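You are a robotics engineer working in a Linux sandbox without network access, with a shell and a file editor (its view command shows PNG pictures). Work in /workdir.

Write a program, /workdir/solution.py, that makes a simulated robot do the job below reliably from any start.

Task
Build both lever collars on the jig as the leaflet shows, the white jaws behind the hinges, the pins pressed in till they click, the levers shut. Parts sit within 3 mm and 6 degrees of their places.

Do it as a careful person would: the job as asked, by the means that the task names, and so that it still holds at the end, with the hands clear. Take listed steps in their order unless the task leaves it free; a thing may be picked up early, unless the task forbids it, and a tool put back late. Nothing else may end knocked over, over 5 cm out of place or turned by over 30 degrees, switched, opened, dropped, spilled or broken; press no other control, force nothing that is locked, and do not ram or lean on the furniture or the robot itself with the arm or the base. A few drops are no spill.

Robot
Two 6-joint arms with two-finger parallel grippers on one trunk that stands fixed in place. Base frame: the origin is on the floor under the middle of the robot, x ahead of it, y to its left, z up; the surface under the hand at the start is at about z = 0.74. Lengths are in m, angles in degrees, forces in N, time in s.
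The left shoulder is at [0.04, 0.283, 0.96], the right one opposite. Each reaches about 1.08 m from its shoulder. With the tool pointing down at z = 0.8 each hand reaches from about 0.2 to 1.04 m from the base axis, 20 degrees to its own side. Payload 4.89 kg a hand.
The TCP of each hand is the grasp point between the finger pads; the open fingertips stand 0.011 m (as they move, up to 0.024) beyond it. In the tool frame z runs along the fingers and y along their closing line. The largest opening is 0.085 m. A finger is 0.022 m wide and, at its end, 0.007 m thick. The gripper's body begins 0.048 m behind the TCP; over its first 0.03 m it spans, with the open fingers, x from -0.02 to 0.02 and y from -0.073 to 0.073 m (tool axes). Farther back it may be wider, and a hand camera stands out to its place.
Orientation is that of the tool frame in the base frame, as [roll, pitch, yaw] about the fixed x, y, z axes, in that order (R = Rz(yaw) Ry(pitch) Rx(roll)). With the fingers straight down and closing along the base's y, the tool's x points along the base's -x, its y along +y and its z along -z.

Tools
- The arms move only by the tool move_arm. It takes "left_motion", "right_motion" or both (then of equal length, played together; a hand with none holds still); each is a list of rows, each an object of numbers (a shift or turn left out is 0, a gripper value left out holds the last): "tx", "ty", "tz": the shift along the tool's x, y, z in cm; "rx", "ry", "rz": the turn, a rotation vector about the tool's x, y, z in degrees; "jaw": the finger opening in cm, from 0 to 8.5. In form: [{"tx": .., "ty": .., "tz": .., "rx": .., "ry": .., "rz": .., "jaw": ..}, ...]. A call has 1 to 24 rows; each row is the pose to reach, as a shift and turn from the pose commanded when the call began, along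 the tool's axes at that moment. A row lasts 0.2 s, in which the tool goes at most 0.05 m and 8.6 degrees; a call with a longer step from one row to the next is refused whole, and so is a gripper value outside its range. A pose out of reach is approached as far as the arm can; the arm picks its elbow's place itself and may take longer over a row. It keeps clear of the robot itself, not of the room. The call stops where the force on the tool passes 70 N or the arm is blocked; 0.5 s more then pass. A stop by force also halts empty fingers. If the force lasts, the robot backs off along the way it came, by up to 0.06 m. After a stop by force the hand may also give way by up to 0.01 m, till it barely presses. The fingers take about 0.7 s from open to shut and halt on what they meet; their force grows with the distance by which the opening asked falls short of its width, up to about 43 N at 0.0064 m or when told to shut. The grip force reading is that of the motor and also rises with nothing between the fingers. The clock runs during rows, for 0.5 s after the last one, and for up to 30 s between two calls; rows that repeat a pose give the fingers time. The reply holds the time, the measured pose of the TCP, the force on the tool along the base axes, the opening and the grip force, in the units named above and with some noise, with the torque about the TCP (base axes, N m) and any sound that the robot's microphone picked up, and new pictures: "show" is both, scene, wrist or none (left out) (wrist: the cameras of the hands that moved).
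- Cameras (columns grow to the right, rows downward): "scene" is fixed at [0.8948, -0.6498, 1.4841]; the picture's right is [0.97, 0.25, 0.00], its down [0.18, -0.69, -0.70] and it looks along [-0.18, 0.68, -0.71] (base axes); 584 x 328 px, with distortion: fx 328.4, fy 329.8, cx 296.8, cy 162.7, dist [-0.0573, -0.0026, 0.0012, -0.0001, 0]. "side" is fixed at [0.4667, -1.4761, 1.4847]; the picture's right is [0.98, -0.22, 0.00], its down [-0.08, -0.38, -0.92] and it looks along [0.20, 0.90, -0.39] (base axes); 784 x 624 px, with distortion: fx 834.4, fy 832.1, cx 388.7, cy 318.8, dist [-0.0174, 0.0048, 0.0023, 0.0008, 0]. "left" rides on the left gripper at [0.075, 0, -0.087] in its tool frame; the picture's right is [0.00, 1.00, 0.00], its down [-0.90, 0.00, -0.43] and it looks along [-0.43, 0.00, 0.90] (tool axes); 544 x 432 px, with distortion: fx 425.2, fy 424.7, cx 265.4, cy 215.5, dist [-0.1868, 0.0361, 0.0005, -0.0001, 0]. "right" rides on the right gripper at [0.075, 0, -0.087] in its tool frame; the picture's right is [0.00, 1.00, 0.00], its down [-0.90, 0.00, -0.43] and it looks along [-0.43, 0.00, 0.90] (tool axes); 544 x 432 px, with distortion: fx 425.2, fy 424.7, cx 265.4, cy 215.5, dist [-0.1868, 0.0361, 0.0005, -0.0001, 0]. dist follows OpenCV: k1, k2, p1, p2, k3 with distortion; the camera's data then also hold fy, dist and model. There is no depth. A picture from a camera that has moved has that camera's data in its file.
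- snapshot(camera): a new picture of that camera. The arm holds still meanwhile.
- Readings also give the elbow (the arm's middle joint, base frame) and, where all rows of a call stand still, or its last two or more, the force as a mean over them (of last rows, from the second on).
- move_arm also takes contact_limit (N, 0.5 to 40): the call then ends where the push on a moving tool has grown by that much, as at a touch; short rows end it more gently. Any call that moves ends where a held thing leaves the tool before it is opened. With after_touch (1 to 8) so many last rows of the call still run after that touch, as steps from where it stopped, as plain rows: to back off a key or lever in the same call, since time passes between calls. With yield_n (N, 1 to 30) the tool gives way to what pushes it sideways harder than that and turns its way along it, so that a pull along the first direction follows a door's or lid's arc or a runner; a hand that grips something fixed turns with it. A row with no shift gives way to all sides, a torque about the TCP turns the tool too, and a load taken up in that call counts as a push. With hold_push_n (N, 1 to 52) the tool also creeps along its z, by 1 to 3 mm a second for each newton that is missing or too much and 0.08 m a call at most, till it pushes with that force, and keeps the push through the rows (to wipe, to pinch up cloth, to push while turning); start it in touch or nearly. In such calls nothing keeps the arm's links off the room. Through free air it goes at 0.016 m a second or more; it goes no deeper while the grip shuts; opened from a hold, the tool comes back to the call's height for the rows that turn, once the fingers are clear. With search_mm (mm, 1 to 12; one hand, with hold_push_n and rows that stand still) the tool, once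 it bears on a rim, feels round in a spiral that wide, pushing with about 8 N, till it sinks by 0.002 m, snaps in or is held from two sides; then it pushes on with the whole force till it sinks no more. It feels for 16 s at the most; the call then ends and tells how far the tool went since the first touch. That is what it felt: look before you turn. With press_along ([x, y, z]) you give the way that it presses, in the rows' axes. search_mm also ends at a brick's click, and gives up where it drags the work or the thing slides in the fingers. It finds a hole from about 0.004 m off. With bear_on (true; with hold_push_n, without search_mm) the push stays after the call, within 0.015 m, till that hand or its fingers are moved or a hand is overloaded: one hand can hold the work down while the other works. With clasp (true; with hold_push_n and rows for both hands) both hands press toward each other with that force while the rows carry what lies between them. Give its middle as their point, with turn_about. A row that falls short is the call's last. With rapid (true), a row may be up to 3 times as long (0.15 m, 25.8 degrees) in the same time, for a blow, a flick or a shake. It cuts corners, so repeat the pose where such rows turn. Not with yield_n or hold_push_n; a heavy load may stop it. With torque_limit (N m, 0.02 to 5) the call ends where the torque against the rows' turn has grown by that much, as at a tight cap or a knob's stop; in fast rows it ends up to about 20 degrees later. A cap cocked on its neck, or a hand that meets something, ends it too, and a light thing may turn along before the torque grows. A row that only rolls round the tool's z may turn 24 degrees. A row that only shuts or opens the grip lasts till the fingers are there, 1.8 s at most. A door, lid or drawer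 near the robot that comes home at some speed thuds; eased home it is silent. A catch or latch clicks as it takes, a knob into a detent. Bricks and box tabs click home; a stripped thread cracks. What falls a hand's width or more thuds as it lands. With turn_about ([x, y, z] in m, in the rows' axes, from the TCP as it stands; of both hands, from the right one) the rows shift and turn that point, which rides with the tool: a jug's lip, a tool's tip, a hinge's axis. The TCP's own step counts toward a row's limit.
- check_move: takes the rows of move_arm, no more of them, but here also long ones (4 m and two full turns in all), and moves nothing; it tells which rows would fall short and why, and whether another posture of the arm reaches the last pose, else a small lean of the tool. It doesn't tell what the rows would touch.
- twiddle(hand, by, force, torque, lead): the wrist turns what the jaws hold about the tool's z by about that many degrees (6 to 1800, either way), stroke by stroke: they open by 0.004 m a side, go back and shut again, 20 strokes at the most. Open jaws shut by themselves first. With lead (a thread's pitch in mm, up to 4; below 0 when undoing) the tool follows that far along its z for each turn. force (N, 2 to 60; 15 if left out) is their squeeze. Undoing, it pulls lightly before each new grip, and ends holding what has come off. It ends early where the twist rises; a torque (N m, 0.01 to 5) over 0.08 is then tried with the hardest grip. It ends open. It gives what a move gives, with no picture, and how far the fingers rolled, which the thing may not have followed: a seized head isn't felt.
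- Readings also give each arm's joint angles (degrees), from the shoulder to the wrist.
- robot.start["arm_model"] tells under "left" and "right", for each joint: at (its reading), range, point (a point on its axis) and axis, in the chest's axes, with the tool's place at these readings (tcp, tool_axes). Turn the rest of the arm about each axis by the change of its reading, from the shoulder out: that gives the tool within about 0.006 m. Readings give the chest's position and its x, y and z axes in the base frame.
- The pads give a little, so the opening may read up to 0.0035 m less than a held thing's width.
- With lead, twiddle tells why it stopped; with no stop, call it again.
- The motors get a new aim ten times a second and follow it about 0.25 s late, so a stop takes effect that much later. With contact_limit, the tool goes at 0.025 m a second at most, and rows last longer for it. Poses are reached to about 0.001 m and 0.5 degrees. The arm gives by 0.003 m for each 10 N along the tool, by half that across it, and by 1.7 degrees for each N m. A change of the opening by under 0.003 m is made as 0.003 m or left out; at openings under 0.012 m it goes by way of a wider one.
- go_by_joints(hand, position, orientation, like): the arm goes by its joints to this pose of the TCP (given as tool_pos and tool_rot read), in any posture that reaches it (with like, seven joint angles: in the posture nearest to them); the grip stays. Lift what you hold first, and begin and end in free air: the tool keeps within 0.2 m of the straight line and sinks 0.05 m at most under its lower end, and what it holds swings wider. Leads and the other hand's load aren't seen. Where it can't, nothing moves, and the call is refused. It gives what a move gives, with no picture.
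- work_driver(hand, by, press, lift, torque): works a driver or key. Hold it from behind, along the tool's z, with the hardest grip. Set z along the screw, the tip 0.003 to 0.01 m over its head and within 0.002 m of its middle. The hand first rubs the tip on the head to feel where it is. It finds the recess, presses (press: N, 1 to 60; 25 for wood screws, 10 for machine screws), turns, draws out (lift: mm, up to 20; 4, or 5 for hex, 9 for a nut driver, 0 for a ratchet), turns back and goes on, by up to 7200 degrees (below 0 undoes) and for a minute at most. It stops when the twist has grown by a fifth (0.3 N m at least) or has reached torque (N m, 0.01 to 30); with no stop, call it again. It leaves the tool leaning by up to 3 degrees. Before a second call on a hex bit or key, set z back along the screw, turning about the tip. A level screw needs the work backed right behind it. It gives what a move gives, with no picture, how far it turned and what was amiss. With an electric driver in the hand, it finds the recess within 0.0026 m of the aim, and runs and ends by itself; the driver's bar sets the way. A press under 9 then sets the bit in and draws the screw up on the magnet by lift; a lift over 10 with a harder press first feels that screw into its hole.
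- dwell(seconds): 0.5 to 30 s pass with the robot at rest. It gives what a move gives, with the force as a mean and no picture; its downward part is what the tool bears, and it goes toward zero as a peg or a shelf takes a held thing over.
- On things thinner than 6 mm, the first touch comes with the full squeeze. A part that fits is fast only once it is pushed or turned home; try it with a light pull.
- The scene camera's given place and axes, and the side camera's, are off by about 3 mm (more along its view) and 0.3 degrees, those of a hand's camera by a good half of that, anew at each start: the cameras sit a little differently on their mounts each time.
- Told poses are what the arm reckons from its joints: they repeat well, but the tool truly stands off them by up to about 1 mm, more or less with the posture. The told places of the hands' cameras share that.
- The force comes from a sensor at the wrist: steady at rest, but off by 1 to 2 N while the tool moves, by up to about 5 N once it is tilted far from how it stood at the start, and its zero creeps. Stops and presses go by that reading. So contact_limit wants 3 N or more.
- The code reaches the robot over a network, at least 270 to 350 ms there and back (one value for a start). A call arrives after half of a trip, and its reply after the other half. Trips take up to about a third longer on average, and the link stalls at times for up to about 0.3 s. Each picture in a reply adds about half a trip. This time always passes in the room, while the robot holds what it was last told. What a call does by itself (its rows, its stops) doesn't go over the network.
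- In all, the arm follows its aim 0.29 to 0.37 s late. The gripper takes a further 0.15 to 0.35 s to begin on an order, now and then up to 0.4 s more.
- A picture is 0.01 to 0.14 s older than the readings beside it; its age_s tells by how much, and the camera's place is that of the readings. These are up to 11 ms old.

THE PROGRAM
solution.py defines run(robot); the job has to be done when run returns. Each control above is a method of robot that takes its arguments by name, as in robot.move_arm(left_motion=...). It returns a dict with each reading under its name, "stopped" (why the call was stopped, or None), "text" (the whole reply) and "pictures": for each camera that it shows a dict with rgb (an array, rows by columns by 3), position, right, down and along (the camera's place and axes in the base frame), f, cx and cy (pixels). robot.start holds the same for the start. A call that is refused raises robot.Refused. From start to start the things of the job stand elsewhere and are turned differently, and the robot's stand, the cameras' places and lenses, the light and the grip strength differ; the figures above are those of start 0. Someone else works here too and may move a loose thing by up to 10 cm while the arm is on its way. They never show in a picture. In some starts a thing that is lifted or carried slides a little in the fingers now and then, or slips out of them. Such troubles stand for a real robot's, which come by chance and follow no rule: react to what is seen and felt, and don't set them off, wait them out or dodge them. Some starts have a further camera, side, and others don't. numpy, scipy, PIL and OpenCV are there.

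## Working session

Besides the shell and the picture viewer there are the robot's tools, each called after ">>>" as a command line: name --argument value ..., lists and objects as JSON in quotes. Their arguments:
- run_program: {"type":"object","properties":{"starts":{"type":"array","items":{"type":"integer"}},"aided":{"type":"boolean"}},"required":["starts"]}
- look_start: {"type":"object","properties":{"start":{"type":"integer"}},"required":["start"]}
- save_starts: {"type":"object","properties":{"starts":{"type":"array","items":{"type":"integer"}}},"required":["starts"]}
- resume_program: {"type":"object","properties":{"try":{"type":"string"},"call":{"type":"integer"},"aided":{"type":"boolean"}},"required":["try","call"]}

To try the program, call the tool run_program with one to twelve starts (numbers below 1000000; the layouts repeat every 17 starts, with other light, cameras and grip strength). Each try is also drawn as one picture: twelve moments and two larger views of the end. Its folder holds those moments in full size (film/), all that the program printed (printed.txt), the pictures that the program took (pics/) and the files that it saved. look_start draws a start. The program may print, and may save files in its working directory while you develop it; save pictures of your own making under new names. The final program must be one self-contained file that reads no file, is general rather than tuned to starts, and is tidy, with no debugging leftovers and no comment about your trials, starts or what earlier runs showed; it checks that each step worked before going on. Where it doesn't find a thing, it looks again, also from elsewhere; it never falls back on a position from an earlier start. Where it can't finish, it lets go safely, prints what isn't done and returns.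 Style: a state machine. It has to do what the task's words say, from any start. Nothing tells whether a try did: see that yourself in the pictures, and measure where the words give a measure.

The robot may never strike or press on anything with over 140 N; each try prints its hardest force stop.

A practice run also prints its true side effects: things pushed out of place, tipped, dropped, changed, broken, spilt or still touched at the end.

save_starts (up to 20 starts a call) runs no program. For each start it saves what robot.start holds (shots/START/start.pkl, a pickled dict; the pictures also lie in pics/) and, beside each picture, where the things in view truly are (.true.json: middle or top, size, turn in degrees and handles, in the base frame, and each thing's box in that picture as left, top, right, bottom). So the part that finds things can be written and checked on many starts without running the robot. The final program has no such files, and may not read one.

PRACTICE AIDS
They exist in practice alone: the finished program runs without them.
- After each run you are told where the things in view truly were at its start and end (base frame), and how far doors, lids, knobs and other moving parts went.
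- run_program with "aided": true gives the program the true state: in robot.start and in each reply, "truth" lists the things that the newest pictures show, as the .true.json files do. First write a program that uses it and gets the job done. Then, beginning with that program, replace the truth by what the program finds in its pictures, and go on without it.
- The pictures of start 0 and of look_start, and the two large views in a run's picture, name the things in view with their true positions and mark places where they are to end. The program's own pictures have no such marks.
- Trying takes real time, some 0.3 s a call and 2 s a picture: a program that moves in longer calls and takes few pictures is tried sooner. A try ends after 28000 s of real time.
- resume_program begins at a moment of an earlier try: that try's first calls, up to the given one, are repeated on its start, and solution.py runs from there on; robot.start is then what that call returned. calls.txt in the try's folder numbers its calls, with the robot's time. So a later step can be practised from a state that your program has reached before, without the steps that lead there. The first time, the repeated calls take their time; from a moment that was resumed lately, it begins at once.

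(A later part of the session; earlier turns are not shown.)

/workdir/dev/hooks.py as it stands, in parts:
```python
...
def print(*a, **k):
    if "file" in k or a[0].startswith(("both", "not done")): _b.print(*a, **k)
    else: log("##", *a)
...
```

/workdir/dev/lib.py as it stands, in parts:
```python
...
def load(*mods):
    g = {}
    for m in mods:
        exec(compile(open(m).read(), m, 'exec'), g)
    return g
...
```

```bash
cd /workdir; cat src/f_find.py; cat src/e_world.py
```

```text
# ----------------------------------------------------------------------------
# Finding the parts in the pictures.
# ----------------------------------------------------------------------------

# How far a part may be from a guess: shifts and turns along the base axes.
FREE, UPRIGHT = (5, 5, 5, 7, 7, 10), (4, 4, 0.3, 0.05, 0.05, 8)


def moved(kind, at, v, axes=None):
    """The pose after a shift v[:3] and a turn v[3:] about the part's middle, along these axes or the base's."""
    frame = pose(apply(at, kind.middle), axes)
    return frame @ nudge(v) @ inv(frame) @ at


class Sighting:
    """A part's shape fitted to the views from a guess.  `belief` tells how well it agrees with them (0 to 1)."""

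    def __init__(self, kind, guess, views, others, spread, reaches=(8, 5, 3, 2), axes=None):
        middle = apply(guess, kind.middle)
        near = [t for t in others if t.kind in (BOARD, JIG) or np.linalg.norm(t.middle - middle) < kind.radius + 110]
        self.kind, self.at, self.belief, self.shown = kind, guess, 0.0, 0.0
        self.views = [view for view in views if view.inside(view.project(apply(guess, kind.skin[::5]))).mean() > 0.1]
        if not self.views:
            return
        self.fit = Fit(lambda v: [(view, view.at, [Thing(kind.shape, moved(kind, guess, v, axes))], near + view.hiding)
                                  for view in self.views], spread, reaches)
        self.at = moved(kind, guess, self.fit.v, axes)
        self.edges = self.fit.agree[self.fit.outline].sum() / max(self.fit.outline.sum(), 12)
        shares, grids = zip(*[pixels_on(Thing(kind.shape, self.at), view, near) for view in self.views])
        likenesses = np.concatenate([view.like(kind.stuff, grid) for view, grid in zip(self.views, grids)])
        self.shown, self.colour = sum(shares), likenesses.sum() / max(len(likenesses), 8)
        self.belief = self.edges * (1 if kind is JIG else self.colour ** 2)


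def pixels_on(thing, view, others, count=22):
    """The share of a thing that a view should show, and a grid of pixels that should show it."""
    pixels = view.project(apply(thing.at, thing.shape.corners))
    grid = spread_over(pixels.min(0), pixels.max(0), (count, count))
    grid = grid[thing.cast(view.at[:3, 3], view.rays(grid))[1] == thing.shape.stuffs[0]]
    shown = view.inside(grid) & (cast([thing] + others + view.hiding, view.at[:3, 3], view.rays(grid))[3] == 0)
    return shown.sum() / max(len(grid), 1), grid[shown]


def slot_filled(pad, views, others):
    """Whether the views show that a pad or jaw at this pose hides the ring behind it."""
    bare = []
    for view in views:
        grid = pixels_on(pad, view, others, 40)[1]
        bare.append(view.like(ORANGE, grid[cast(others, view.at[:3, 3], view.rays(grid))[1] == ORANGE]))
    bare = np.concatenate(bare)
    return len(bare) > 25 and bare.mean() < 0.55


def rested(world, kind, at):
    """The pose at rest on a level top that is close to this pose, if there is one."""
    down = max(kind.downs, key=lambda d: -(at[:3, :3] @ d)[2])
    points = apply(at, kind.skin)
    levels = world.level(points)
    laid = kind.laid(at, down, levels.max())
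    distance, angle = np.linalg.norm(apply(laid, kind.middle) - apply(at, kind.middle)), apart(laid, at)[1]
    return laid if distance < 3.5 and angle < 9 and np.mean(levels == levels.max()) > 0.5 else None


def squared(kind, at):
    """A pin's pose with its y level; it looks the same however it is turned about its axis."""
    if kind is not PIN or abs(at[2, 2]) > 0.999:
        return at
    y = unit(cross(at[:3, 2], -Z))
    return pose(at[:3, 3], np.c_[cross(y, at[:3, 2]), y, at[:3, 2]])


def settle(world, kind, guess, views, others):
    """Fits a part in any pose, tries the poses that look alike, and prefers rest on a level top."""
    best = Sighting(kind, guess, views, others, FREE)
    if best.belief > 0.15:
        rivals = [Sighting(kind, squared(kind, best.at) @ rival, views, others, FREE, (4, 2)) for rival in kind.rivals]
        best = max([best] + rivals, key=lambda s: s.belief)
        best.belief -= 0.16 if kind is PIN else 0.08
        for laid in (rested(world, kind, squared(kind, at)) for at in (best.at, guess)):
            if laid is not None:
                best = max(best, Sighting(kind, laid, views, others, UPRIGHT, (4, 2.5, 2)), key=lambda s: s.belief)
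    best.at = squared(kind, best.at)
    return best


class Clues:
    """The edges in a view that could belong to a kind of part and that the known things don't explain."""

    def __init__(self, view, kind, known, distance):
        self.view, self.power = view, 2 if kind.stuff in (WHITE, STEEL) else 1
        self.scale = view.focal[0] / distance
        covered = view.cover(known + view.hiding, (ORANGE, BLACK, WHITE, FINGER))
        if self.power == 2:
            free = 1 - cv2.dilate(covered | view.wireframe(known), np.ones((5, 5), np.uint8))
            slope = gradient(lightness(view.rgb), 1.0)
            sharp = np.maximum(np.abs(slope) - 1.15 * np.abs(gradient(lightness(view.rgb), 3.0)) - 0.004, 0)
            plain = cv2.dilate(view.likeness(kind.stuff), np.ones((3, 3), np.uint8))
            field = (slope / (np.abs(slope) + 1e-6)) ** 2 * np.tanh(sharp / 0.015) * free * plain
            self.field = 1.5 * ndimage.gaussian_filter(field, 0.55 * self.scale)
        else:
            blur = max(1.2, kind.radius / 18 * self.scale)
            free = 1 - cv2.dilate(covered, np.ones((5, 5), np.uint8))
            self.field = -gradient(view.likeness(kind.stuff) * free, blur)
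            self.field *= 2.5 * blur
        self.field[[0, -1]] = self.field[:, [0, -1]] = 0

    def any_near(self, point, radius):
        x, y = self.view.project(point)
        box = np.clip(np.array([y, y, x, x]) + np.array([-1, 1, -1, 1]) * radius * self.scale, 0, None).astype(int)
        return np.sum(np.abs(self.field[box[0]:box[1], box[2]:box[3]]) > 0.3) > 30

    def votes(self, thing, middle, shifts):
        """How well the thing's outline meets the edges, for each shift of it."""
        pixels, outward, length = outline(self.view, thing)
        offsets = self.view.project(middle + shifts) - self.view.project(middle)
        x, y = (np.clip(pixels[:, k] + offsets[:, k, None] + 0.5, 0, self.view.size[k] - 1).astype(np.int32)
                for k in (0, 1))
        return ((self.field[y, x] @ outward.conj() ** self.power).real - 0.15 * len(pixels)) * length / self.scale


def outline(view, thing, size=160, every=6):
    """Pixels on a thing's outline, the outward direction at each, and the length that each stands for."""
    pixels = view.project(apply(thing.at, thing.shape.corners))
    zoom = (size - 4) / np.ptp(pixels, axis=0).max()
    corner = pixels.min(0) - 2 / zoom
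    points = np.round((pixels - corner) * zoom).astype(np.int32)
    mask = np.zeros((size, size), np.uint8)
    for own in np.split(points, np.cumsum([len(s.corners) for s in thing.shape.solids])[:-1]):
        cv2.fillConvexPoly(mask, cv2.convexHull(own), 1)
    loops = [c[:, 0] @ (1, 1j) for c in cv2.findContours(mask, cv2.RETR_LIST, cv2.CHAIN_APPROX_NONE)[0] if len(c) > 20]
    at = np.concatenate([loop[::every] for loop in loops])
    chord = np.concatenate([(np.roll(loop, -every // 2) - np.roll(loop, every // 2))[::every] for loop in loops])
    return np.c_[at.real, at.imag] / zoom + corner, 1j * chord / (np.abs(chord) + 1e-6), np.abs(chord).mean() / zoom


def gradient(image, blur):
    """The slope of a picture as complex numbers."""
    dy, dx = np.gradient(cv2.GaussianBlur(image.astype(np.float32), (0, 0), blur))
    return dx + 1j * dy


def perches(world, relief, kind, spot, reach, step):
    """Shifts within reach of a spot on the table, up to all heights at which a part may rest on something."""
    count, room = int(2 * reach / step) + 1, int(0.6 * kind.radius)
    shifts = spread_over((-reach, -reach, 0), (reach, reach, 64), (count, count, 17))
    feet = spot + shifts
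    floor = np.min([world.level(feet + room * flat(angle)) for angle in range(0, 360, 90)], 0)
    return shifts[(feet[:, 2] > floor - 2.5) & (relief.rise(feet[:, None], room) > -2.5)]


def guesses(world, relief, kind, clues, spots, reach, rests):
    """The most promising poses of a part within reach of the spots: at rest on a level top, or tilted from there."""
    def best_shifted(at, shifts):
        middle = apply(at, kind.middle)
        telling = [c for c in clues if c.any_near(middle + shifts.mean(0), 1.5 * reach)]
        votes = sum((c.votes(Thing(kind.shape, at), middle, shifts) for c in telling), np.zeros(len(shifts)))
        return votes.max(), pose(shifts[votes.argmax()]) @ at

    def distinct(found, count):
        chosen = []
        for votes, at in sorted(found, key=lambda f: -f[0]):
            if votes > 0 and len(chosen) < count and all(np.any(np.array(apart(at, other)) > (kind.radius / 2, 25))
                                                         for _, other in chosen):
                chosen.append((votes, at))
        return chosen

    step, found = kind.radius / 14, []
    places = [(spot, perches(world, relief, kind, spot, reach, step)) for spot in spots]
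    for rest in rests:
        at_rest = [best_shifted(pose(spot) @ turn(Z, yaw) @ rest, shifts)
                   for spot, shifts in places for yaw in range(0, 360, 10)]
        found += distinct(at_rest, 12 // len(rests))
    shifts = spread_over((-2 * step,) * 3, (2 * step,) * 3, (7, 7, 5))
    turns = np.c_[np.zeros((6, 3)), np.r_[np.eye(3), -np.eye(3)]]
    climbed = []
    for votes, at in found:
        for angle in (14, 14, 7, 7):
            tilted = [best_shifted(moved(kind, at, v * angle), shifts) for v in turns]
            better = max(tilted, key=lambda f: f[0])
            votes, at = better if better[0] > 1.08 * votes else (votes, at)
        climbed.append((votes, at))
    return [at for _, at in distinct(climbed, 7)]


def plausible(world, relief, kind, at):
    """Whether a further part could be at this pose: borne by something, inside of nothing, and not a known one."""
    points = apply(at, kind.skin)
    return (world.in_work_area(points.mean(0)) and relief.rise(points, 2) > -5 and points[:, 2].min() > world.table - 4
            and all(np.mean(thing.gap(points) < -2.5) < 0.03 for thing in world.things())
            and all(np.mean(thing.gap(points) < 1.5) < 0.6 for thing in world.things() if thing.kind is kind))


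def pin_in_hole(world, views, around, radius):
    """The best sighting of a further pin that stands in a holder or a hinge, or leans in an upper lug."""
    known, mouth = world.things(), shift(z=RING_HEIGHT - 2.5)
    leaning = [mouth @ turn(flat(angle), 17) @ shift(z=-3.5) for angle in range(0, 360, 45)]
    holes = [(world.board.at @ shift(x, y), [np.eye(4)]) for x, y in HOLDERS]
    holes += [(ring.at @ HINGE, leaning + [shift(z=z) for z in range(3, 34, 6)]) for ring in known if ring.kind is RING]
    sightings = [Sighting(PIN, hole @ stand, views, known, (0.7, 0.7, 1.5, 3, 3, 0.05), (6, 4, 2.5, 2))
                 for hole, stands in holes if np.linalg.norm((hole[:3, 3] - around)[:2]) < radius
                 and not any(t.kind is PIN and np.linalg.norm((t.middle - hole[:3, 3])[:2]) < 6 for t in known)
                 for stand in stands]
    return max((s for s in sightings if s.shown > 0.3 and s.belief > 0.3), key=lambda s: s.belief, default=None)


def search(world, kind, views, around, radius, hints=()):
    """The best sighting of a part of this kind, other than the known ones, within the radius of a point."""
    known, relief, reach = world.things(), Relief(world), 0.5 * kind.radius + 14
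    clues = [Clues(view, kind, known, np.linalg.norm(view.at[:3, 3] - around)) for view in views]
    steps = np.arange(-20, 21) * 2 * reach
    spots = [np.r_[around[:2] + (x, y), world.table] for x in steps for y in steps if np.hypot(x, y) < radius + reach]
    spots = [spot for spot in spots if world.in_work_area(spot, reach)
             and any(c.any_near(spot + (0, 0, 20), 1.5 * reach + 8) for c in clues)]
    best = pin_in_hole(world, views, around, radius) if kind is PIN else None
    for rests, enough in ((kind.rests[:kind.likely], 0.3), (kind.rests[kind.likely:], 0.55)):
        if best and best.belief > 0.5:
            break
        for guess in [*hints, *guesses(world, relief, kind, clues, spots, reach, rests)]:
            sighting = settle(world, kind, guess, views, known)
            if (sighting.shown > 0.7 and sighting.belief > max(enough, best.belief if best else 0)
                    and plausible(world, relief, kind, sighting.at)):
                best = sighting
    return best


def jig_guesses(view):
    """Poses of the jig that blue patches in a view suggest."""
    count, labels, stats, _ = cv2.connectedComponentsWithStats((view.likeness(BLUE) > 0.5).astype(np.uint8))
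    for k in np.flatnonzero(stats[1:, cv2.CC_STAT_AREA] > 250) + 1:
        points = view.on_level(np.argwhere(labels == k)[:, ::-1], TABLE + BOARD_THICKNESS + JIG_THICKNESS)
        centre, (width, length), angle = cv2.minAreaRect(points[:, :2].astype(np.float32))
        within_reach = 400 < centre[0] < 1050 and abs(centre[1]) < 600
        if within_reach and 40 < min(width, length) < 160 and max(width, length) < 290:
            yaw = (angle + 90 * (width > length) + 90) % 180 - 90
            yield shift(*centre, points[0, 2]) @ turn(Z, yaw)


def sight_jig(views):
    """The best sighting of the bare jig in these views, if any."""
    sightings = [Sighting(JIG, guess, [view], [], (15, 15, 0.3, 0.05, 0.05, 8), (14, 9, 5, 3))
                 for view in views for guess in jig_guesses(view)]
    return max(sightings, key=lambda s: s.belief * s.shown, default=None)


def calibrate(views, jig, others):
    """How a hand's camera truly sits and where the jig is, from views of the jig between the open fingers."""
    opening = np.mean([view.opening for view in views])
    h, t = opening / 2, fingertip(opening)
    links = [((-11, h + 7, t - 40), (13, h + 20, t - 11)), ((-20, h - 3, t - 60), (20, h + 31, t - 36))]
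    pads, links = finger_shape(opening), box_shape(FINGER, mirrored(links))

    def jig_at(v):
        return jig @ nudge(np.r_[v[6:9], 0, 0, v[9]])

    def scenes(v):
        return [scene for view in views for camera in [view.at @ nudge(v[:6])] for scene in (
            (view, camera, [Thing(JIG.shape, jig_at(v))], others + view.hiding),
            (view, camera, [Thing(pads, view.tool)], [Thing(links, view.tool)]))]

    fit = Fit(scenes, (1.8, 1.8, 3, 0.2, 0.2, 0.2, 5, 5, 2, 2), (12, 8, 5, 3, 2))
    return fit.v[:6], jig_at(fit.v), fit.score


# ----------------------------------------------------------------------------
# What is known of the work place.
# ----------------------------------------------------------------------------

class Part(Thing):
    """A thing of the job.  One that is fitted or held rides on its `base`."""

    def __init__(self, kind, at, known=True):
        self.kind, self.base, self.known, self.glimpsed = kind, None, known, False
        super().__init__(kind.shape, at)

    @property
    def at(self):
        return self.local if self.base is None else self.base.at @ self.local

    @at.setter
    def at(self, at):
        self.local = at if self.base is None else inv(self.base.at) @ at

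    @property
    def middle(self):
        return apply(self.at, self.kind.middle)

    def ride(self, base):
        at, self.base = self.at, base
        self.at = at

    def lose(self, glimpsed=True):
        """Its place is to be found anew.  One that was `glimpsed` is likely to be close to its last pose."""
        self.known, self.glimpsed = False, glimpsed


class World:
    """The board, the jig and the parts."""

    def __init__(self, jig):
        self.jig, self.board, self.parts = Part(JIG, plumb(jig)), Part(BOARD, plumb(jig) @ inv(JIG_ON_BOARD)), []

    @property
    def table(self):
        return self.board.at[2, 3] - BOARD_THICKNESS

    def things(self, *but):
        return [p for p in [self.board, self.jig] + self.parts if p.known and p not in but]

    def level(self, points):
        """The height of the table, the board or the jig under each point."""
        heights = np.full(len(points), self.table)
        for plate in (self.board, self.jig):
            within = np.abs(apply(inv(plate.at), points)[:, :2]) < plate.shape.solids[0].corners.max(0)[:2]
            heights[within.all(1) & plate.known] = plate.at[2, 3]
        return heights

    def in_work_area(self, point, margin=0.0):
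        x, y, _ = apply(inv(self.board.at), point)
        return -172 - margin < x < 175 + margin and abs(y) < 520 + margin


class Relief:
    """The heights of all that stands about, on a grid of 1 mm."""

    def __init__(self, world, *but):
        centre = world.board.at[:2, 3]
        self.corner, self.wall, self._grown = centre - (500, 750), centre[1] + WALL, {}
        self.heights = np.full((900, 1500), world.table, np.float32)
        self.heights[665:] = world.table + 60 + 0.6 * np.arange(235)[:, None]    # the leaflet's stand and the tray
        solids = [apply(thing.at, solid.corners) for thing in world.things(*but) for solid in thing.shape.solids]
        for corners in sorted(solids, key=lambda c: c[:, 2].max()):
            hull = cv2.convexHull(np.round((corners[:, 1::-1] - self.corner[::-1]) * 16).astype(np.int32))
            cv2.fillConvexPoly(self.heights, hull, float(corners[:, 2].max()), shift=4)

    def rise(self, points, margin=0):
        """How far the points must be raised to pass over all that is within the margin of them."""
        if margin not in self._grown:
            form = cv2.MORPH_ELLIPSE if margin < 12 else cv2.MORPH_RECT
            self._grown[margin] = cv2.dilate(self.heights, cv2.getStructuringElement(form, (2 * margin + 1,) * 2))
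        i, j = (np.clip(points[..., k] - (self.corner[k] - 0.5), 0, n - 1).astype(np.int32)
                for k, n in enumerate(self.heights.shape))
        return (self._grown[margin][i, j] - points[..., 2]).max(-1)
```

```bash
cd /workdir; wc -l runs/022_start107/calls.txt; awk 'NR>=1 && NR<=5' runs/022_start107/calls.txt | cut -c1-300; ls runs/022_start107/pics | wc -l; ls runs/022_start107/pics | head -20; cat dev/pics.py
```

```text
494 runs/022_start107/calls.txt
1 1.8 s move_arm
2 3.6 s move_arm
3 6.8 s move_arm
4 8.0 s move_arm
5 10.3 s move_arm
220
000_left.json
000_left.png
000_right.json
000_right.png
000_scene.json
000_scene.png
000_side.json
000_side.png
005_right.json
005_right.png
007_right.json
007_right.png
010_right.json
010_right.png
014_right.json
014_right.png
017_right.json
017_right.png
020_right.json
020_right.png
# pics.py out cols scale run:calls[:crop]...   montage of the program's pictures
import sys; sys.path.insert(0,'dev')
from replay import *
ims=[]
for a in sys.argv[4:]:
    r,ns,*c=a.split(':'); D=rundir(r)
    for n in ns.split(','):
      for f in sorted(glob.glob(f'{D}/pics/{numbering(D)[int(n)]:03d}_*.png')):
        im=(255*(cv2.imread(f)/255.)**float(os.environ.get('G',.8))).astype('u1')
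        if c: x0,y0,x1,y1=map(int,c[0].split(',')); im=im[y0:y1,x0:x1]
        s=float(sys.argv[3]); im=cv2.resize(im,None,fx=s,fy=s,interpolation=cv2.INTER_CUBIC if s>1 else cv2.INTER_AREA)
        cv2.putText(im,f'{D[5:]} {n}',(5,14),0,.45,(0,255,255),1,cv2.LINE_AA); ims.append(im)
sheet(sys.argv[1],ims,int(sys.argv[2]))
```

```bash
cd /workdir; python3 - <<'E'
import glob,json,os
for f in sorted(glob.glob('runs/022_start107/pics/*.json')):
    d=json.load(open(f)); n=os.path.basename(f)
    if 'position' in d:
        print(n[:-5], [round(x*1000) for x in d['position']], [round(x,2) for x in d['along']], d.get('time',''))
E
cat runs/022_start107/pics/020_right.json | head -50
```

```text
000_left [462, 160, 1083] [0.43, -0.0, -0.9] 
000_right [598, -359, 1101] [0.43, -0.01, -0.9] 
000_scene [1328, 510, 1561] [-0.56, -0.37, -0.74] 
000_side [99, -437, 1257] [0.79, 0.45, -0.4] 
005_right [625, -26, 1118] [0.43, -0.0, -0.9] 
007_right [751, -49, 961] [0.43, 0.0, -0.9] 
010_right [848, -171, 934] [-0.11, 0.64, -0.76] 
014_right [744, 92, 896] [0.41, -0.71, -0.56] 
017_right [844, -156, 1050] [0.07, -0.42, -0.9] 
020_right [769, -433, 1010] [0.32, 0.56, -0.76] 
024_left [711, 45, 936] [0.61, -0.22, -0.76] 
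027_left [848, 125, 936] [-0.11, -0.64, -0.76] 
031_left [732, -76, 936] [0.5, 0.42, -0.76] 
033_left [778, 112, 1049] [0.33, 0.28, -0.9] 
036_left [832, 372, 1009] [0.12, -0.64, -0.76] 
038_left [845, 459, 1049] [0.08, -0.43, -0.9] 
041_left [772, 184, 1008] [0.32, 0.56, -0.76] 
044_left [786, 278, 956] [0.08, 0.42, -0.9] 
047_left [739, 452, 930] [0.33, -0.56, -0.76] 
049_left [889, 426, 930] [-0.5, -0.42, -0.76] 
053_left [730, 170, 916] [0.43, -0.01, -0.9] 
062_left [759, 45, 898] [0.43, -0.0, -0.9] 
070_left [760, 44, 926] [0.43, 0.0, -0.9] 
073_left [740, 434, 877] [0.41, -0.63, -0.66] 
083_left [771, -8, 883] [0.41, -0.41, -0.81] 
090_left [773, -7, 911] [0.41, -0.41, -0.82] 
095_right [777, -99, 916] [0.0, -0.58, -0.81] 
106_right [807, -49, 930] [-0.0, 0.58, -0.82] 
111_right [806, -50, 948] [0.0, 0.58, -0.82] 
127_right [838, -217, 931] [-0.0, -0.43, -0.9] 
137_right [804, -147, 944] [0.01, 0.43, -0.9] 
142_right [805, -147, 963] [0.01, 0.43, -0.9] 
154_right [839, -157, 951] [0.0, -0.1, -1.0] 
163_right [863, 77, 963] [0.0, -0.1, -1.0] 
168_right [863, 78, 984] [-0.01, -0.1, -0.99] 
183_right [840, -334, 916] [-0.02, 0.58, -0.81] 
193_right [741, 15, 930] [0.58, -0.01, -0.82] 
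198_right [740, 15, 948] [0.58, -0.01, -0.82] 
213_right [779, -150, 917] [-0.01, -0.58, -0.81] 
222_right [741, 71, 930] [0.58, -0.0, -0.81] 
228_right [740, 72, 951] [0.58, -0.0, -0.81] 
241_right [779, -237, 943] [-0.01, -0.27, -0.96] 
249_right [861, -16, 955] [0.0, -0.27, -0.96] 
255_right [862, -15, 974] [-0.0, -0.27, -0.96] 
265_right [839, -418, 932] [-0.0, 0.43, -0.9] 
275_right [758, -98, 945] [0.43, -0.01, -0.9] 
280_right [757, -99, 962] [0.43, -0.01, -0.9] 
291_right [777, -267, 932] [-0.0, -0.43, -0.9] 
294_right [761, -246, 1005] [0.08, -0.43, -0.9] 
296_right [697, -479, 971] [0.33, 0.56, -0.76] 
299_right [707, -457, 903] [0.21, 0.37, -0.9] 
301_right [720, -307, 882] [0.11, -0.64, -0.76] 
303_right [814, -341, 882] [-0.49, -0.42, -0.76] 
305_right [752, -424, 930] [-0.19, 0.28, -0.94] 
309_right [665, -341, 1005] [0.33, -0.28, -0.9] 
312_right [766, -560, 971] [-0.11, 0.64, -0.76] 
315_right [769, -458, 902] [-0.22, 0.37, -0.9] 
317_right [645, -371, 881] [0.61, -0.22, -0.76] 
319_right [788, -318, 881] [-0.32, -0.57, -0.76] 
321_right [751, -423, 930] [-0.19, 0.27, -0.94] 
326_right [664, -342, 1005] [0.33, -0.27, -0.9] 
328_right [766, -561, 970] [-0.11, 0.64, -0.76] 
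331_right [768, -458, 903] [-0.22, 0.37, -0.9] 
333_right [644, -371, 881] [0.61, -0.22, -0.76] 
336_right [788, -318, 881] [-0.32, -0.56, -0.76] 
338_right [752, -424, 931] [-0.19, 0.27, -0.94] 
342_right [665, -342, 1004] [0.33, -0.28, -0.9] 
344_right [767, -560, 971] [-0.11, 0.64, -0.76] 
346_right [768, -457, 902] [-0.22, 0.37, -0.9] 
349_right [644, -370, 882] [0.61, -0.22, -0.76] 
351_right [813, -340, 882] [-0.5, -0.42, -0.76] 
353_right [752, -422, 930] [-0.2, 0.27, -0.94] 
357_right [664, -343, 1005] [0.33, -0.27, -0.9] 
359_right [766, -561, 970] [-0.11, 0.64, -0.76] 
363_right [769, -457, 902] [-0.22, 0.37, -0.9] 
365_right [645, -371, 881] [0.61, -0.22, -0.76] 
367_right [788, -319, 881] [-0.33, -0.56, -0.76] 
369_right [752, -424, 930] [-0.19, 0.27, -0.94] 
378_right [784, -420, 806] [0.82, 0.47, -0.33] 
384_right [786, -420, 830] [0.83, 0.48, -0.28] 
386_right [872, -285, 931] [0.21, -0.38, -0.9] 
395_right [907, -45, 944] [-0.43, 0.0, -0.9] 
400_right [907, -44, 938] [-0.43, 0.0, -0.9] 
405_right [908, -44, 965] [-0.43, 0.0, -0.9] 
416_left [955, 232, 921] [-0.07, 0.43, -0.9] 
426_left [776, 34, 897] [-0.03, -0.43, -0.9] 
431_left [781, 52, 894] [0.16, -0.37, -0.92] 
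433_left [780, 51, 893] [0.16, -0.37, -0.92] 
436_left [780, 51, 938] [0.16, -0.37, -0.92] 
438_left [900, 209, 911] [0.33, -0.48, -0.81] 
446_left [777, -62, 887] [-0.05, -0.58, -0.81] 
452_left [773, -40, 880] [0.21, -0.54, -0.81] 
454_left [772, -40, 880] [0.21, -0.54, -0.81] 
457_left [772, -40, 925] [0.21, -0.54, -0.81] 
462_right [844, -262, 945] [0.38, 0.21, -0.9] 
476_right [765, 123, 957] [0.11, -0.42, -0.9] 
481_right [765, 122, 976] [0.11, -0.42, -0.9] 
491_right [849, -329, 946] [0.37, 0.21, -0.9] 
504_right [768, 2, 957] [0.1, -0.42, -0.9] 
509_right [769, 3, 976] [0.09, -0.42, -0.9] 
517_right [717, -42, 944] [0.41, 0.14, -0.9] 
524_right [721, -46, 940] [0.4, 0.17, -0.9] 
526_right [712, -152, 945] [0.41, 0.11, -0.9] 
534_right [719, -157, 940] [0.4, 0.15, -0.9] 
536_right [723, -51, 970] [0.5, 0.42, -0.76] 
538_right [843, 23, 1010] [-0.17, 0.07, -0.98] 
540_right [852, -136, 930] [-0.14, 0.81, -0.57] 
542_right [830, -160, 998] [-0.07, 0.42, -0.9] 
544_right [718, 0, 969] [0.5, -0.42, -0.76] 
546_right [686, -193, 930] [0.63, 0.53, -0.57] 
{"position": [0.7693, -0.4327, 1.0097], "right": [-0.867, 0.4984, -0.0007], "down": [0.38, 0.6621, 0.646], "along": [0.3224, 0.5598, -0.7633], "f": 425.2, "cx": 265.4, "cy": 215.5, "fy": 424.7, "dist": [-0.1868, 0.0361, 0.0005, -0.0001, 0], "model": "radial", "age_s": 0.087}
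```

```bash
cd /workdir; mkdir -p v; python3 - <<'E'
import cv2,numpy as np
ns=[17,265,291,294,299,301,303,305,321,369,378,384]
ims=[]
for n in ns:
    im=cv2.imread(f'runs/022_start107/pics/{n:03d}_right.png')
    im=(255*(im/255.)**.75).astype('u1'); cv2.putText(im,str(n),(5,18),0,.6,(0,255,255),1,cv2.LINE_AA); ims.append(cv2.resize(im,None,fx=.8,fy=.8,interpolation=cv2.INTER_AREA))
cv2.imwrite('v/a107.png',np.vstack([np.hstack(ims[i:i+4]) for i in range(0,12,4)]))
E
```

```text
(no output)
```

View /workdir/v/a107.png

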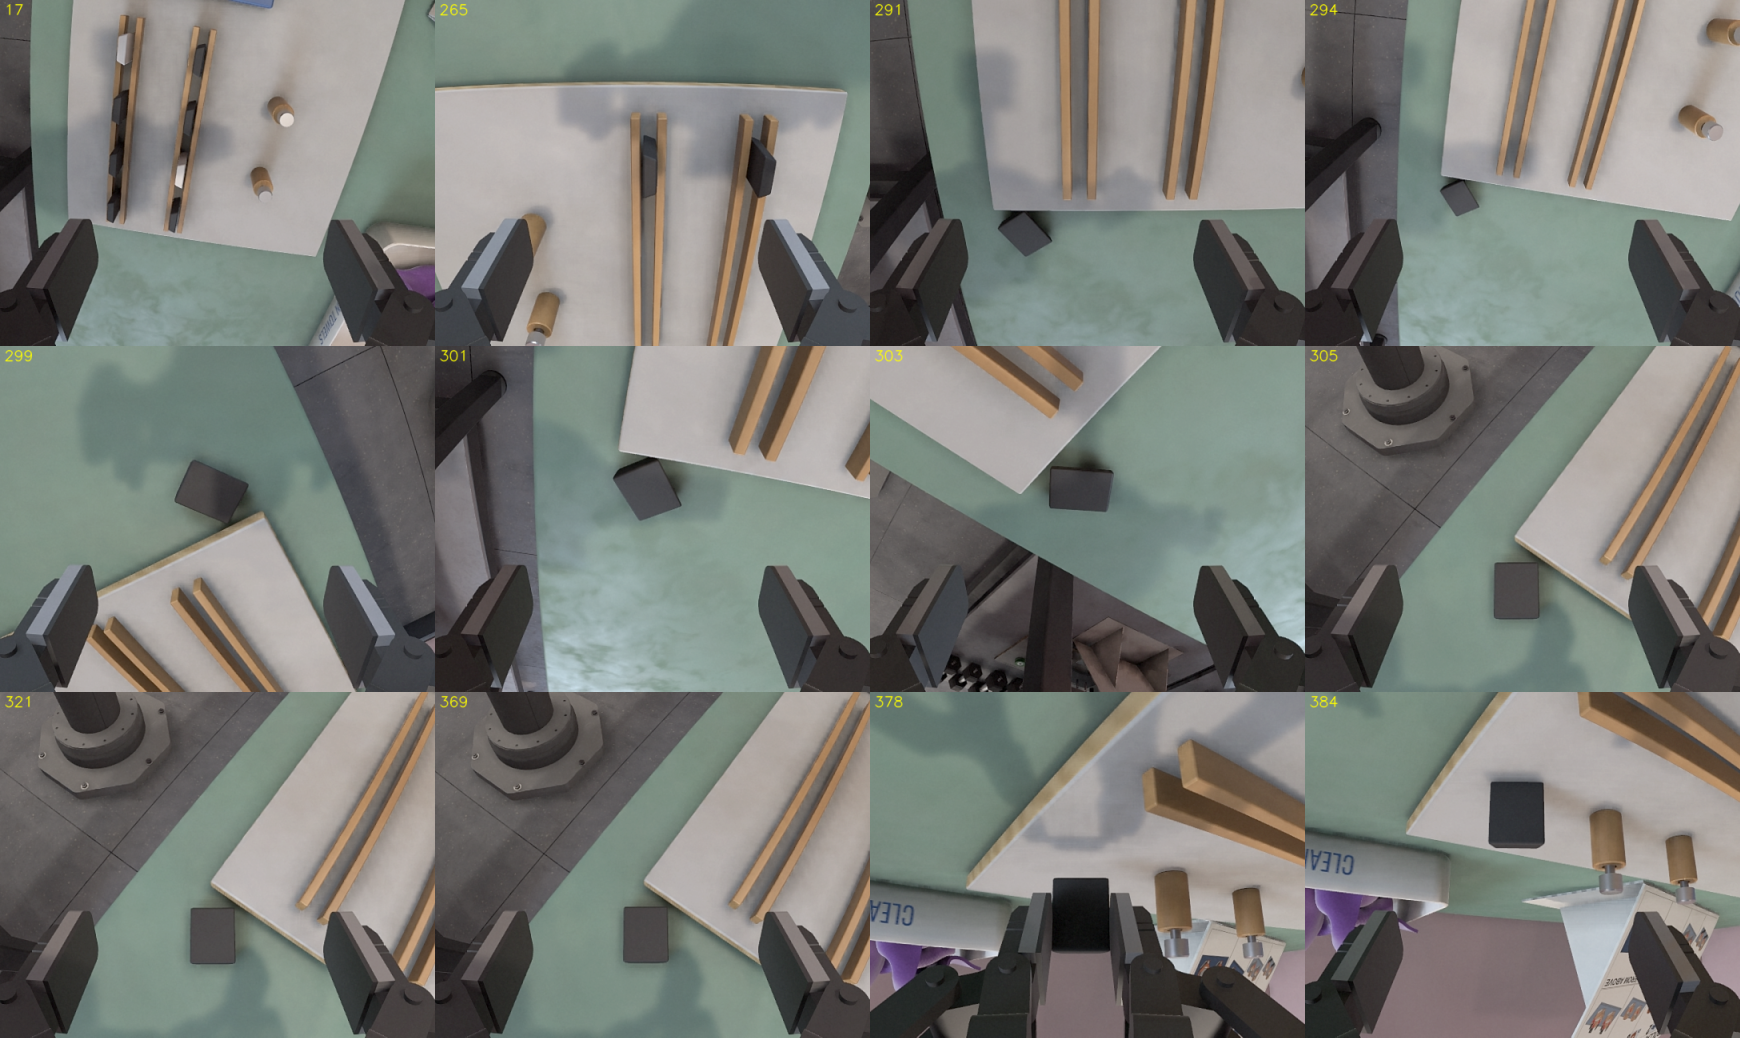

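```bash
cd /workdir; cat src/c_vision.py; cat dev/replay.py; cat dev/build.sh
```

```text
# ----------------------------------------------------------------------------
# Vision: the known shapes are fitted to the edges in the pictures.
# ----------------------------------------------------------------------------

class View:
    """One picture with its camera."""

    def __init__(self, picture):
        axes = np.array([picture["right"], picture["down"], picture["along"]], float).T
        self.at = pose(1000 * np.array(picture["position"], float), Rotation.from_matrix(axes).as_matrix())
        self.focal = np.array([picture["f"], picture.get("fy", picture["f"])], float)
        self.centre = np.array([picture["cx"], picture["cy"]], float)
        self.dist = np.array(picture.get("dist", np.zeros(5)), float)
        self.rgb = np.asarray(picture["rgb"], np.float32)
        self.size = np.array(self.rgb.shape[1::-1])
        self.tool, self.opening, self.hiding, self._tints = None, None, [], {}
        colours = self.rgb[::4, ::4].reshape(-1, 3)
        light = colours.mean(1)
        grey = ((np.ptp(colours, axis=1) < 0.25 * light) & (light > np.percentile(light, 30))
                & (2 * colours[:, 1] - colours[:, 0] - colours[:, 2] < 0.1 * light))
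        white = np.median(colours[grey], 0) if grey.mean() > 0.02 else np.full(3, 160.0)
        exposure = white.mean() / np.clip(white.mean(), 120, 200)
        self.balanced = cv2.GaussianBlur(self.rgb, (0, 0), 0.8) / white * exposure

    def _bend(self, p):
        k1, k2, p1, p2, k3 = self.dist
        x, y = p[..., 0], p[..., 1]
        r2 = np.minimum(x * x + y * y, 1.5)
        grow = 1 + r2 * (k1 + r2 * (k2 + r2 * k3))
        return np.stack([x * grow + 2 * p1 * x * y + p2 * (r2 + 2 * x * x),
                         y * grow + 2 * p2 * x * y + p1 * (r2 + 2 * y * y)], -1)

    def project(self, points, at=None):
        local = apply(inv(self.at if at is None else at), points)
        return self._bend(local[..., :2] / np.maximum(local[..., 2:], 1.0)) * self.focal + self.centre

    def rays(self, pixels, at=None):
        bent = (np.asarray(pixels, float) - self.centre) / self.focal
        p = bent.copy()
        for _ in range(10):
            p += bent - self._bend(p)
        return unit(np.concatenate([p, np.ones_like(p[..., :1])], -1)) @ (self.at if at is None else at)[:3, :3].T

    def on_level(self, pixels, z):
        """Where the pixels' rays meet the level z."""
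        rays = self.rays(pixels)
        return self.at[:3, 3] + rays * ((z - self.at[2, 3]) / np.minimum(rays[..., 2:], -1e-3))

    def inside(self, pixels, margin=2):
        return np.all((pixels >= margin) & (pixels <= self.size - 1 - margin), -1)

    def tint(self, stuff):
        """A picture that is high where the colour is that of the stuff and low on its surroundings."""
        if stuff not in self._tints:
            self._tints[stuff] = TINTS[stuff](cv2.GaussianBlur(self.rgb, (0, 0), 0.7)).astype(np.float32)
        return self._tints[stuff]

    def likeness(self, stuff):
        """A picture that is 1 where the colour could be that of the stuff and 0 where it can't."""
        red, green, blue = np.moveaxis(self.balanced, -1, 0)
        light, most = self.balanced.mean(-1), self.balanced.max(-1) + 0.1
        if stuff == ORANGE:
            return ramp((red - green) / most, 0.23, 0.33)
        if stuff == BLUE:
            return ramp((blue - red) / most, 0.2, 0.3) * ramp((blue - green) / most, 0.08, 0.16)
        tinge = np.abs(red - blue) / (most + 0.15 * (stuff == BLACK))
        plain = ramp(tinge, 0.3, 0.2) * ramp((green - (red + blue) / 2) / most, 0.09, 0.05)
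        if stuff == BLACK:
            return plain * ramp(light, 0.5, 0.33)
        return plain * ramp(light, *((0.3, 0.45) if stuff == WHITE else (0.1, 0.2)))

    def like(self, stuff, pixels):
        """How like the stuff these pixels look."""
        x, y = np.round(pixels).astype(int).T
        return self.likeness(stuff)[y, x]

    def cover(self, things, stuffs=None):
        """A picture that is 1 where these things' solids of these stuffs lie."""
        mask = np.zeros(self.rgb.shape[:2], np.uint8)
        for thing in things:
            for solid in thing.shape.solids:
                if stuffs is None or solid.stuff in stuffs:
                    points = apply(thing.at, np.r_[solid.corners, solid.corners[solid.edges].mean(1)])
                    if ((points - self.at[:3, 3]) @ self.at[:3, 2]).min() > 5:
                        hull = cv2.convexHull(np.round(self.project(points) * 4).astype(np.int32))
                        cv2.fillConvexPoly(mask, hull, 1, shift=2)
        return mask

    def wireframe(self, things):
        """A picture that is 1 on all edges of these things."""
        mask = np.zeros(self.rgb.shape[:2], np.uint8)
        for thing in things:
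            lines = apply(thing.at, np.linspace(thing.shape.ends[:, 0], thing.shape.ends[:, 1], 12, axis=1))
            cv2.polylines(mask, list(np.round(self.project(lines)).astype(np.int32)), False, 1)
        return mask


def ramp(value, zero, one):
    return np.clip((value - zero) / (one - zero), 0, 1).astype(np.float32)


def sample(image, pixels):
    flat = np.asarray(pixels, np.float32).reshape(-1, pixels.shape[-2], 2)
    values = cv2.remap(image, flat[..., 0], flat[..., 1], cv2.INTER_CUBIC, borderMode=cv2.BORDER_REPLICATE)
    return values.reshape(pixels.shape[:-1] + image.shape[2:])


def lightness(rgb):
    return np.log(rgb.mean(-1) + 12)


TINTS = {
    ORANGE: lambda c: 2.0 * (c[..., 0] - np.maximum(c[..., 1], c[..., 2])) / (c[..., 0] + 15),
    BLUE: lambda c: 2.0 * (c[..., 2] - c[..., 0]) / (c[..., 2] + 15),
    WOOD: lambda c: 2.0 * (c[..., 0] - c[..., 2]) / (c[..., 0] + 15),
    BLACK: lambda c: -lightness(c),
    FINGER: lambda c: -lightness(c),
}


class Edges:
    """Points on those edges of one thing that a view should show."""

    def __init__(self, view, camera, thing, others, spacing=4.0):
        shape, eye = thing.shape, camera[:3, 3]
        facing = np.einsum("efk,ek->ef", shape.faces, apply(inv(thing.at), eye) - shape.ends.mean(1)) > 0
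        shown = np.flatnonzero(np.where(shape.smooth, facing[:, 0] != facing[:, 1], facing.any(1)))
        tips = view.project(apply(thing.at, shape.ends[shown]), camera)
        share = np.minimum(np.linalg.norm(tips[:, 1] - tips[:, 0], axis=1) / spacing, 80)
        count = np.diff(np.floor(np.r_[0, np.cumsum(share)] + 0.5)).astype(int)
        self.edge = np.repeat(shown, count)
        rank = np.arange(count.sum()) - np.repeat(np.cumsum(count) - count, count)
        self.part = (rank + 0.5) / np.repeat(count, count)
        points = self.points(thing)
        pixels = view.project(points, camera)
        along = unit(shape.ends[self.edge, 1] - shape.ends[self.edge, 0]) @ thing.at[:3, :3].T
        along = unit(view.project(points + 0.1 * along, camera) - pixels)
        across = along[:, ::-1] * (1, -1)
        distance = np.linalg.norm(points - eye, axis=1)
        rays = np.concatenate([unit(points - eye)] + [view.rays(pixels + k * across, camera) for k in (-0.7, 0.7)])
        depth, stuff, normal, which = (a.reshape((3, len(points)) + a.shape[1:])
                                       for a in cast([thing] + list(others), eye, rays))
        with np.errstate(invalid="ignore"):
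            step = ~(np.abs(depth[1] - depth[2]) < 2.5 + distance / 100)
        crease = (np.sum(normal[1] * normal[2], 1) < 0.9) | (stuff[1] != stuff[2])
        flip = np.where(which[1] == which[2], depth[2] < depth[1], which[2] == 0)
        across[flip] *= -1
        own, beyond = np.where(flip, stuff[2], stuff[1]), np.where(flip, stuff[1], stuff[2])
        outline = (which[1] == 0) != (which[2] == 0)
        veiled = ((which[1:] > 0) & (depth[1:] < distance - 1)).any(0)
        keep = (view.inside(pixels, 4) & ((points - eye) @ camera[:3, 2] > 20) & (depth[0] > distance - 0.15) & ~veiled
                & (which[1:] == 0).any(0) & (step | crease | outline | shape.drawn[self.edge])
                & ~((own == beyond) & np.isin(own, FEATURELESS) & ~shape.drawn[self.edge]))
        self.edge, self.part, self.pixels, self.across = self.edge[keep], self.part[keep], pixels[keep], across[keep]
        self.own, self.beyond, self.outline = own[keep], beyond[keep], outline[keep]

    def points(self, thing):
        a, b = thing.shape.ends[self.edge, 0], thing.shape.ends[self.edge, 1]
        return apply(thing.at, a + (b - a) * self.part[:, None])

    def measure(self, view, reach):
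        """Looks across each point for the edge in the picture: sets `found` (pixels) and `trust` (0 to 1)."""
        self.found, self.trust = self.pixels.copy(), np.zeros(len(self.pixels))
        if not len(self.pixels):
            return
        steps = np.arange(-reach - 1.5, reach + 1.6, 0.5)
        lines = self.pixels[:, None] + steps[:, None] * self.across[:, None]
        along = self.across[:, None, ::-1] * (1, -1)
        colour = sum(sample(view.rgb, lines + k * along) for k in (-1.2, 0, 1.2)) / 3
        slope = ndimage.gaussian_filter1d(colour, 1.3, axis=1, order=1, mode="nearest") * 2
        strength = np.sqrt(np.mean(slope ** 2, -1))
        merit = strength / (colour.mean(-1) + 30) * 8
        right_way = np.zeros_like(merit)
        for stuff in TINTS:
            for sign, here, there in ((-1, self.own, self.beyond), (1, self.beyond, self.own)):
                rows = (here == stuff) & (there != stuff)
                if rows.any():
                    tint = sum(sample(view.tint(stuff), lines[rows] + k * along[rows]) for k in (-1.2, 1.2)) / 2
                    change = sign * ndimage.gaussian_filter1d(tint, 2.0, axis=1, order=1, mode="nearest") * 2
                    right_way[rows] = np.maximum(right_way[rows], np.clip(change / 0.05, 0.02, 1.0))
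        merit *= np.where(right_way > 0, right_way, 1.0)
        peak = np.zeros_like(strength, bool)
        peak[:, 3:-3] = (strength[:, 3:-3] >= strength[:, 2:-4]) & (strength[:, 3:-3] > strength[:, 4:-2])
        score = peak * np.tanh(merit / 1.5) * np.exp(-0.5 * (steps / (0.8 * reach)) ** 2)
        rows, best = np.arange(len(score)), np.clip(score.argmax(1), 1, len(steps) - 2)
        before, top, after = (strength[rows, best + k] for k in (-1, 0, 1))
        offset = steps[best] + 0.25 * np.clip((before - after) / np.minimum(before - 2 * top + after, -1e-6), -1, 1)
        self.found = self.pixels + offset[:, None] * self.across
        contrast = np.clip((merit[rows, best] - 0.08) / 0.35, 0, 1)
        self.trust = peak[rows, best] * contrast * np.clip(top / 2.5 - 0.3, 0, 1)


class Fit:
    """Finds the numbers v for which scenes(v) best explains the edges in the pictures.

    scenes(v) lists (view, camera pose, things to fit, other things that may hide them).
    `spread` is how far each number is expected to lie from 0; `reaches` are how far edges are sought, round by round.
    """

    def __init__(self, scenes, spread, reaches):
        spread = np.asarray(spread, float)
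        self.scenes, self.v = scenes, np.zeros(len(spread))
        for reach in reaches:
            self.edges = []
            for k, (view, camera, things, others) in enumerate(scenes(self.v)):
                for n, thing in enumerate(things):
                    edges = Edges(view, camera, thing, things[:n] + things[n + 1:] + list(others))
                    edges.measure(view, reach)
                    self.edges.append((k, n, edges))
            self.trust = np.concatenate([e.trust for _, _, e in self.edges])
            self.outline = np.concatenate([e.outline for _, _, e in self.edges])
            misses = self._misses(self.v)
            slopes = np.array([(self._misses(self.v + d) - misses) / 0.01 for d in 0.01 * np.eye(len(spread))]).T
            move = np.zeros(len(spread))
            for width in np.geomspace(reach, max(0.2 * reach, 0.5), 8):
                left = misses + slopes @ move
                weight = self.trust / (1 + (left / width) ** 2) ** 2 / 0.6 ** 2
                information = slopes.T @ (slopes * weight[:, None]) + np.diag(spread ** -2.0)
                move -= np.linalg.solve(information, slopes.T @ (weight * left) + (self.v + move) / spread ** 2)
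            self.v = self.v + move
        self.agree = self.trust * np.exp(-0.5 * (self._misses(self.v) / 0.8) ** 2)
        self.score = float(self.agree.sum() / max(len(self.agree), 15))

    def _misses(self, v):
        """How far each edge point lies from where it was found, in pixels."""
        scenes, misses = self.scenes(v), []
        for k, n, edges in self.edges:
            view, camera, things, _ = scenes[k]
            misses.append(np.sum((view.project(edges.points(things[n]), camera) - edges.found) * edges.across, 1))
        return np.concatenate(misses)

"""replay.py run [upto]: runs the current source on the recorded replies of a run (offline); logs go to v/replay/."""
import sys, os; sys.path.insert(0, 'dev')
from lib import *
class Done(BaseException): pass
def rundir(r):
    return glob.glob(f'runs/{r}')[0] if '_' in r else sorted(glob.glob(f'runs/{int(r):03d}_*'))[0]
def replies(D):
    out = []
    with open(D + '/replies.pk', 'rb') as f:
        while True:
            try: out.append(pickle.load(f))
            except EOFError: return out
import functools
@functools.lru_cache(None)
def numbering(D):
    calls = [n for n, (c, a, r) in enumerate(replies(D)) if r['pictures']]
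    files = sorted({int(os.path.basename(f).split('_')[0]) for f in glob.glob(D + '/pics/*.png')})
    return dict(zip(calls, files))
def with_pictures(D, n, r):
    r = dict(r); r['pictures'] = {k: dict(p, rgb=cv2.imread(f'{D}/pics/{numbering(D)[n]:03d}_{k}.png')[..., ::-1].copy()) for k, p in r['pictures'].items()}
    return r
def mounts(D):
    import re
    l = [l for l in open(D + '/log.txt') if 'mounts' in l][-1]
    return dict(zip(('left', 'right'), (np.array(x.split(), float) for x in re.findall(r'\[([^\]]*)\]', l)[1:])))
@functools.lru_cache(8)
def cached(D): return replies(D)
def view_at(g, run, n):
    D = rundir(run); R = cached(D); r = with_pictures(D, n, R[n][2]); name = list(r['pictures'])[0]
    class Rb: start = {**R[0][2], **r}
    h = g['Hand'](g['Link'](Rb), name); h.mount = mounts(D)[name]
    v = h.view(r['pictures'][name]); v.truth = r.get('truth', []); v.n = n
    return v
class Robot:
    class Refused(Exception): pass
    def __init__(self, D, upto):
        self.D, self.R, self.n, self.upto = D, replies(D), 0, upto
        self.start = with_pictures(D, 0, self.R[0][2])
    def move_arm(self, **a):
        self.n += 1
        if self.n >= len(self.R) or self.n > self.upto: raise Done('end')
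        c, b, r = self.R[self.n]
        if set(a) != set(b): raise Done(f'diverged at {self.n}')
        return with_pictures(self.D, self.n, r)
def replay(run, upto=10 ** 6, own=False):
    D = rundir(run); os.makedirs('v/replay', exist_ok=True); os.environ['KEEP'] = '1'
    g = {'_OUT': 'v/replay'}
    for m in ([D + '/solution.py'] if own else SRC + ['dev/hooks.py']): exec(compile(open(m).read(), m, 'exec'), g)
    try: g['Job'](Robot(D, upto)).run()
    except Done as e: print(e)
    return g
if __name__ == '__main__':
    g = replay(sys.argv[1], int(sys.argv[2]) if len(sys.argv) > 2 else 10 ** 6)
#!/bin/sh
# dev/build.sh        -> solution.py with dev logging;  dev/build.sh final -> clean solution.py
cd /workdir
if [ "$1" = final ]; then cat src/[a-z]_*.py > solution.py; else cat src/[a-z]_*.py dev/hooks.py "$@" dev/tail.py > solution.py; fi
python -m py_compile solution.py && wc -l solution.py
```

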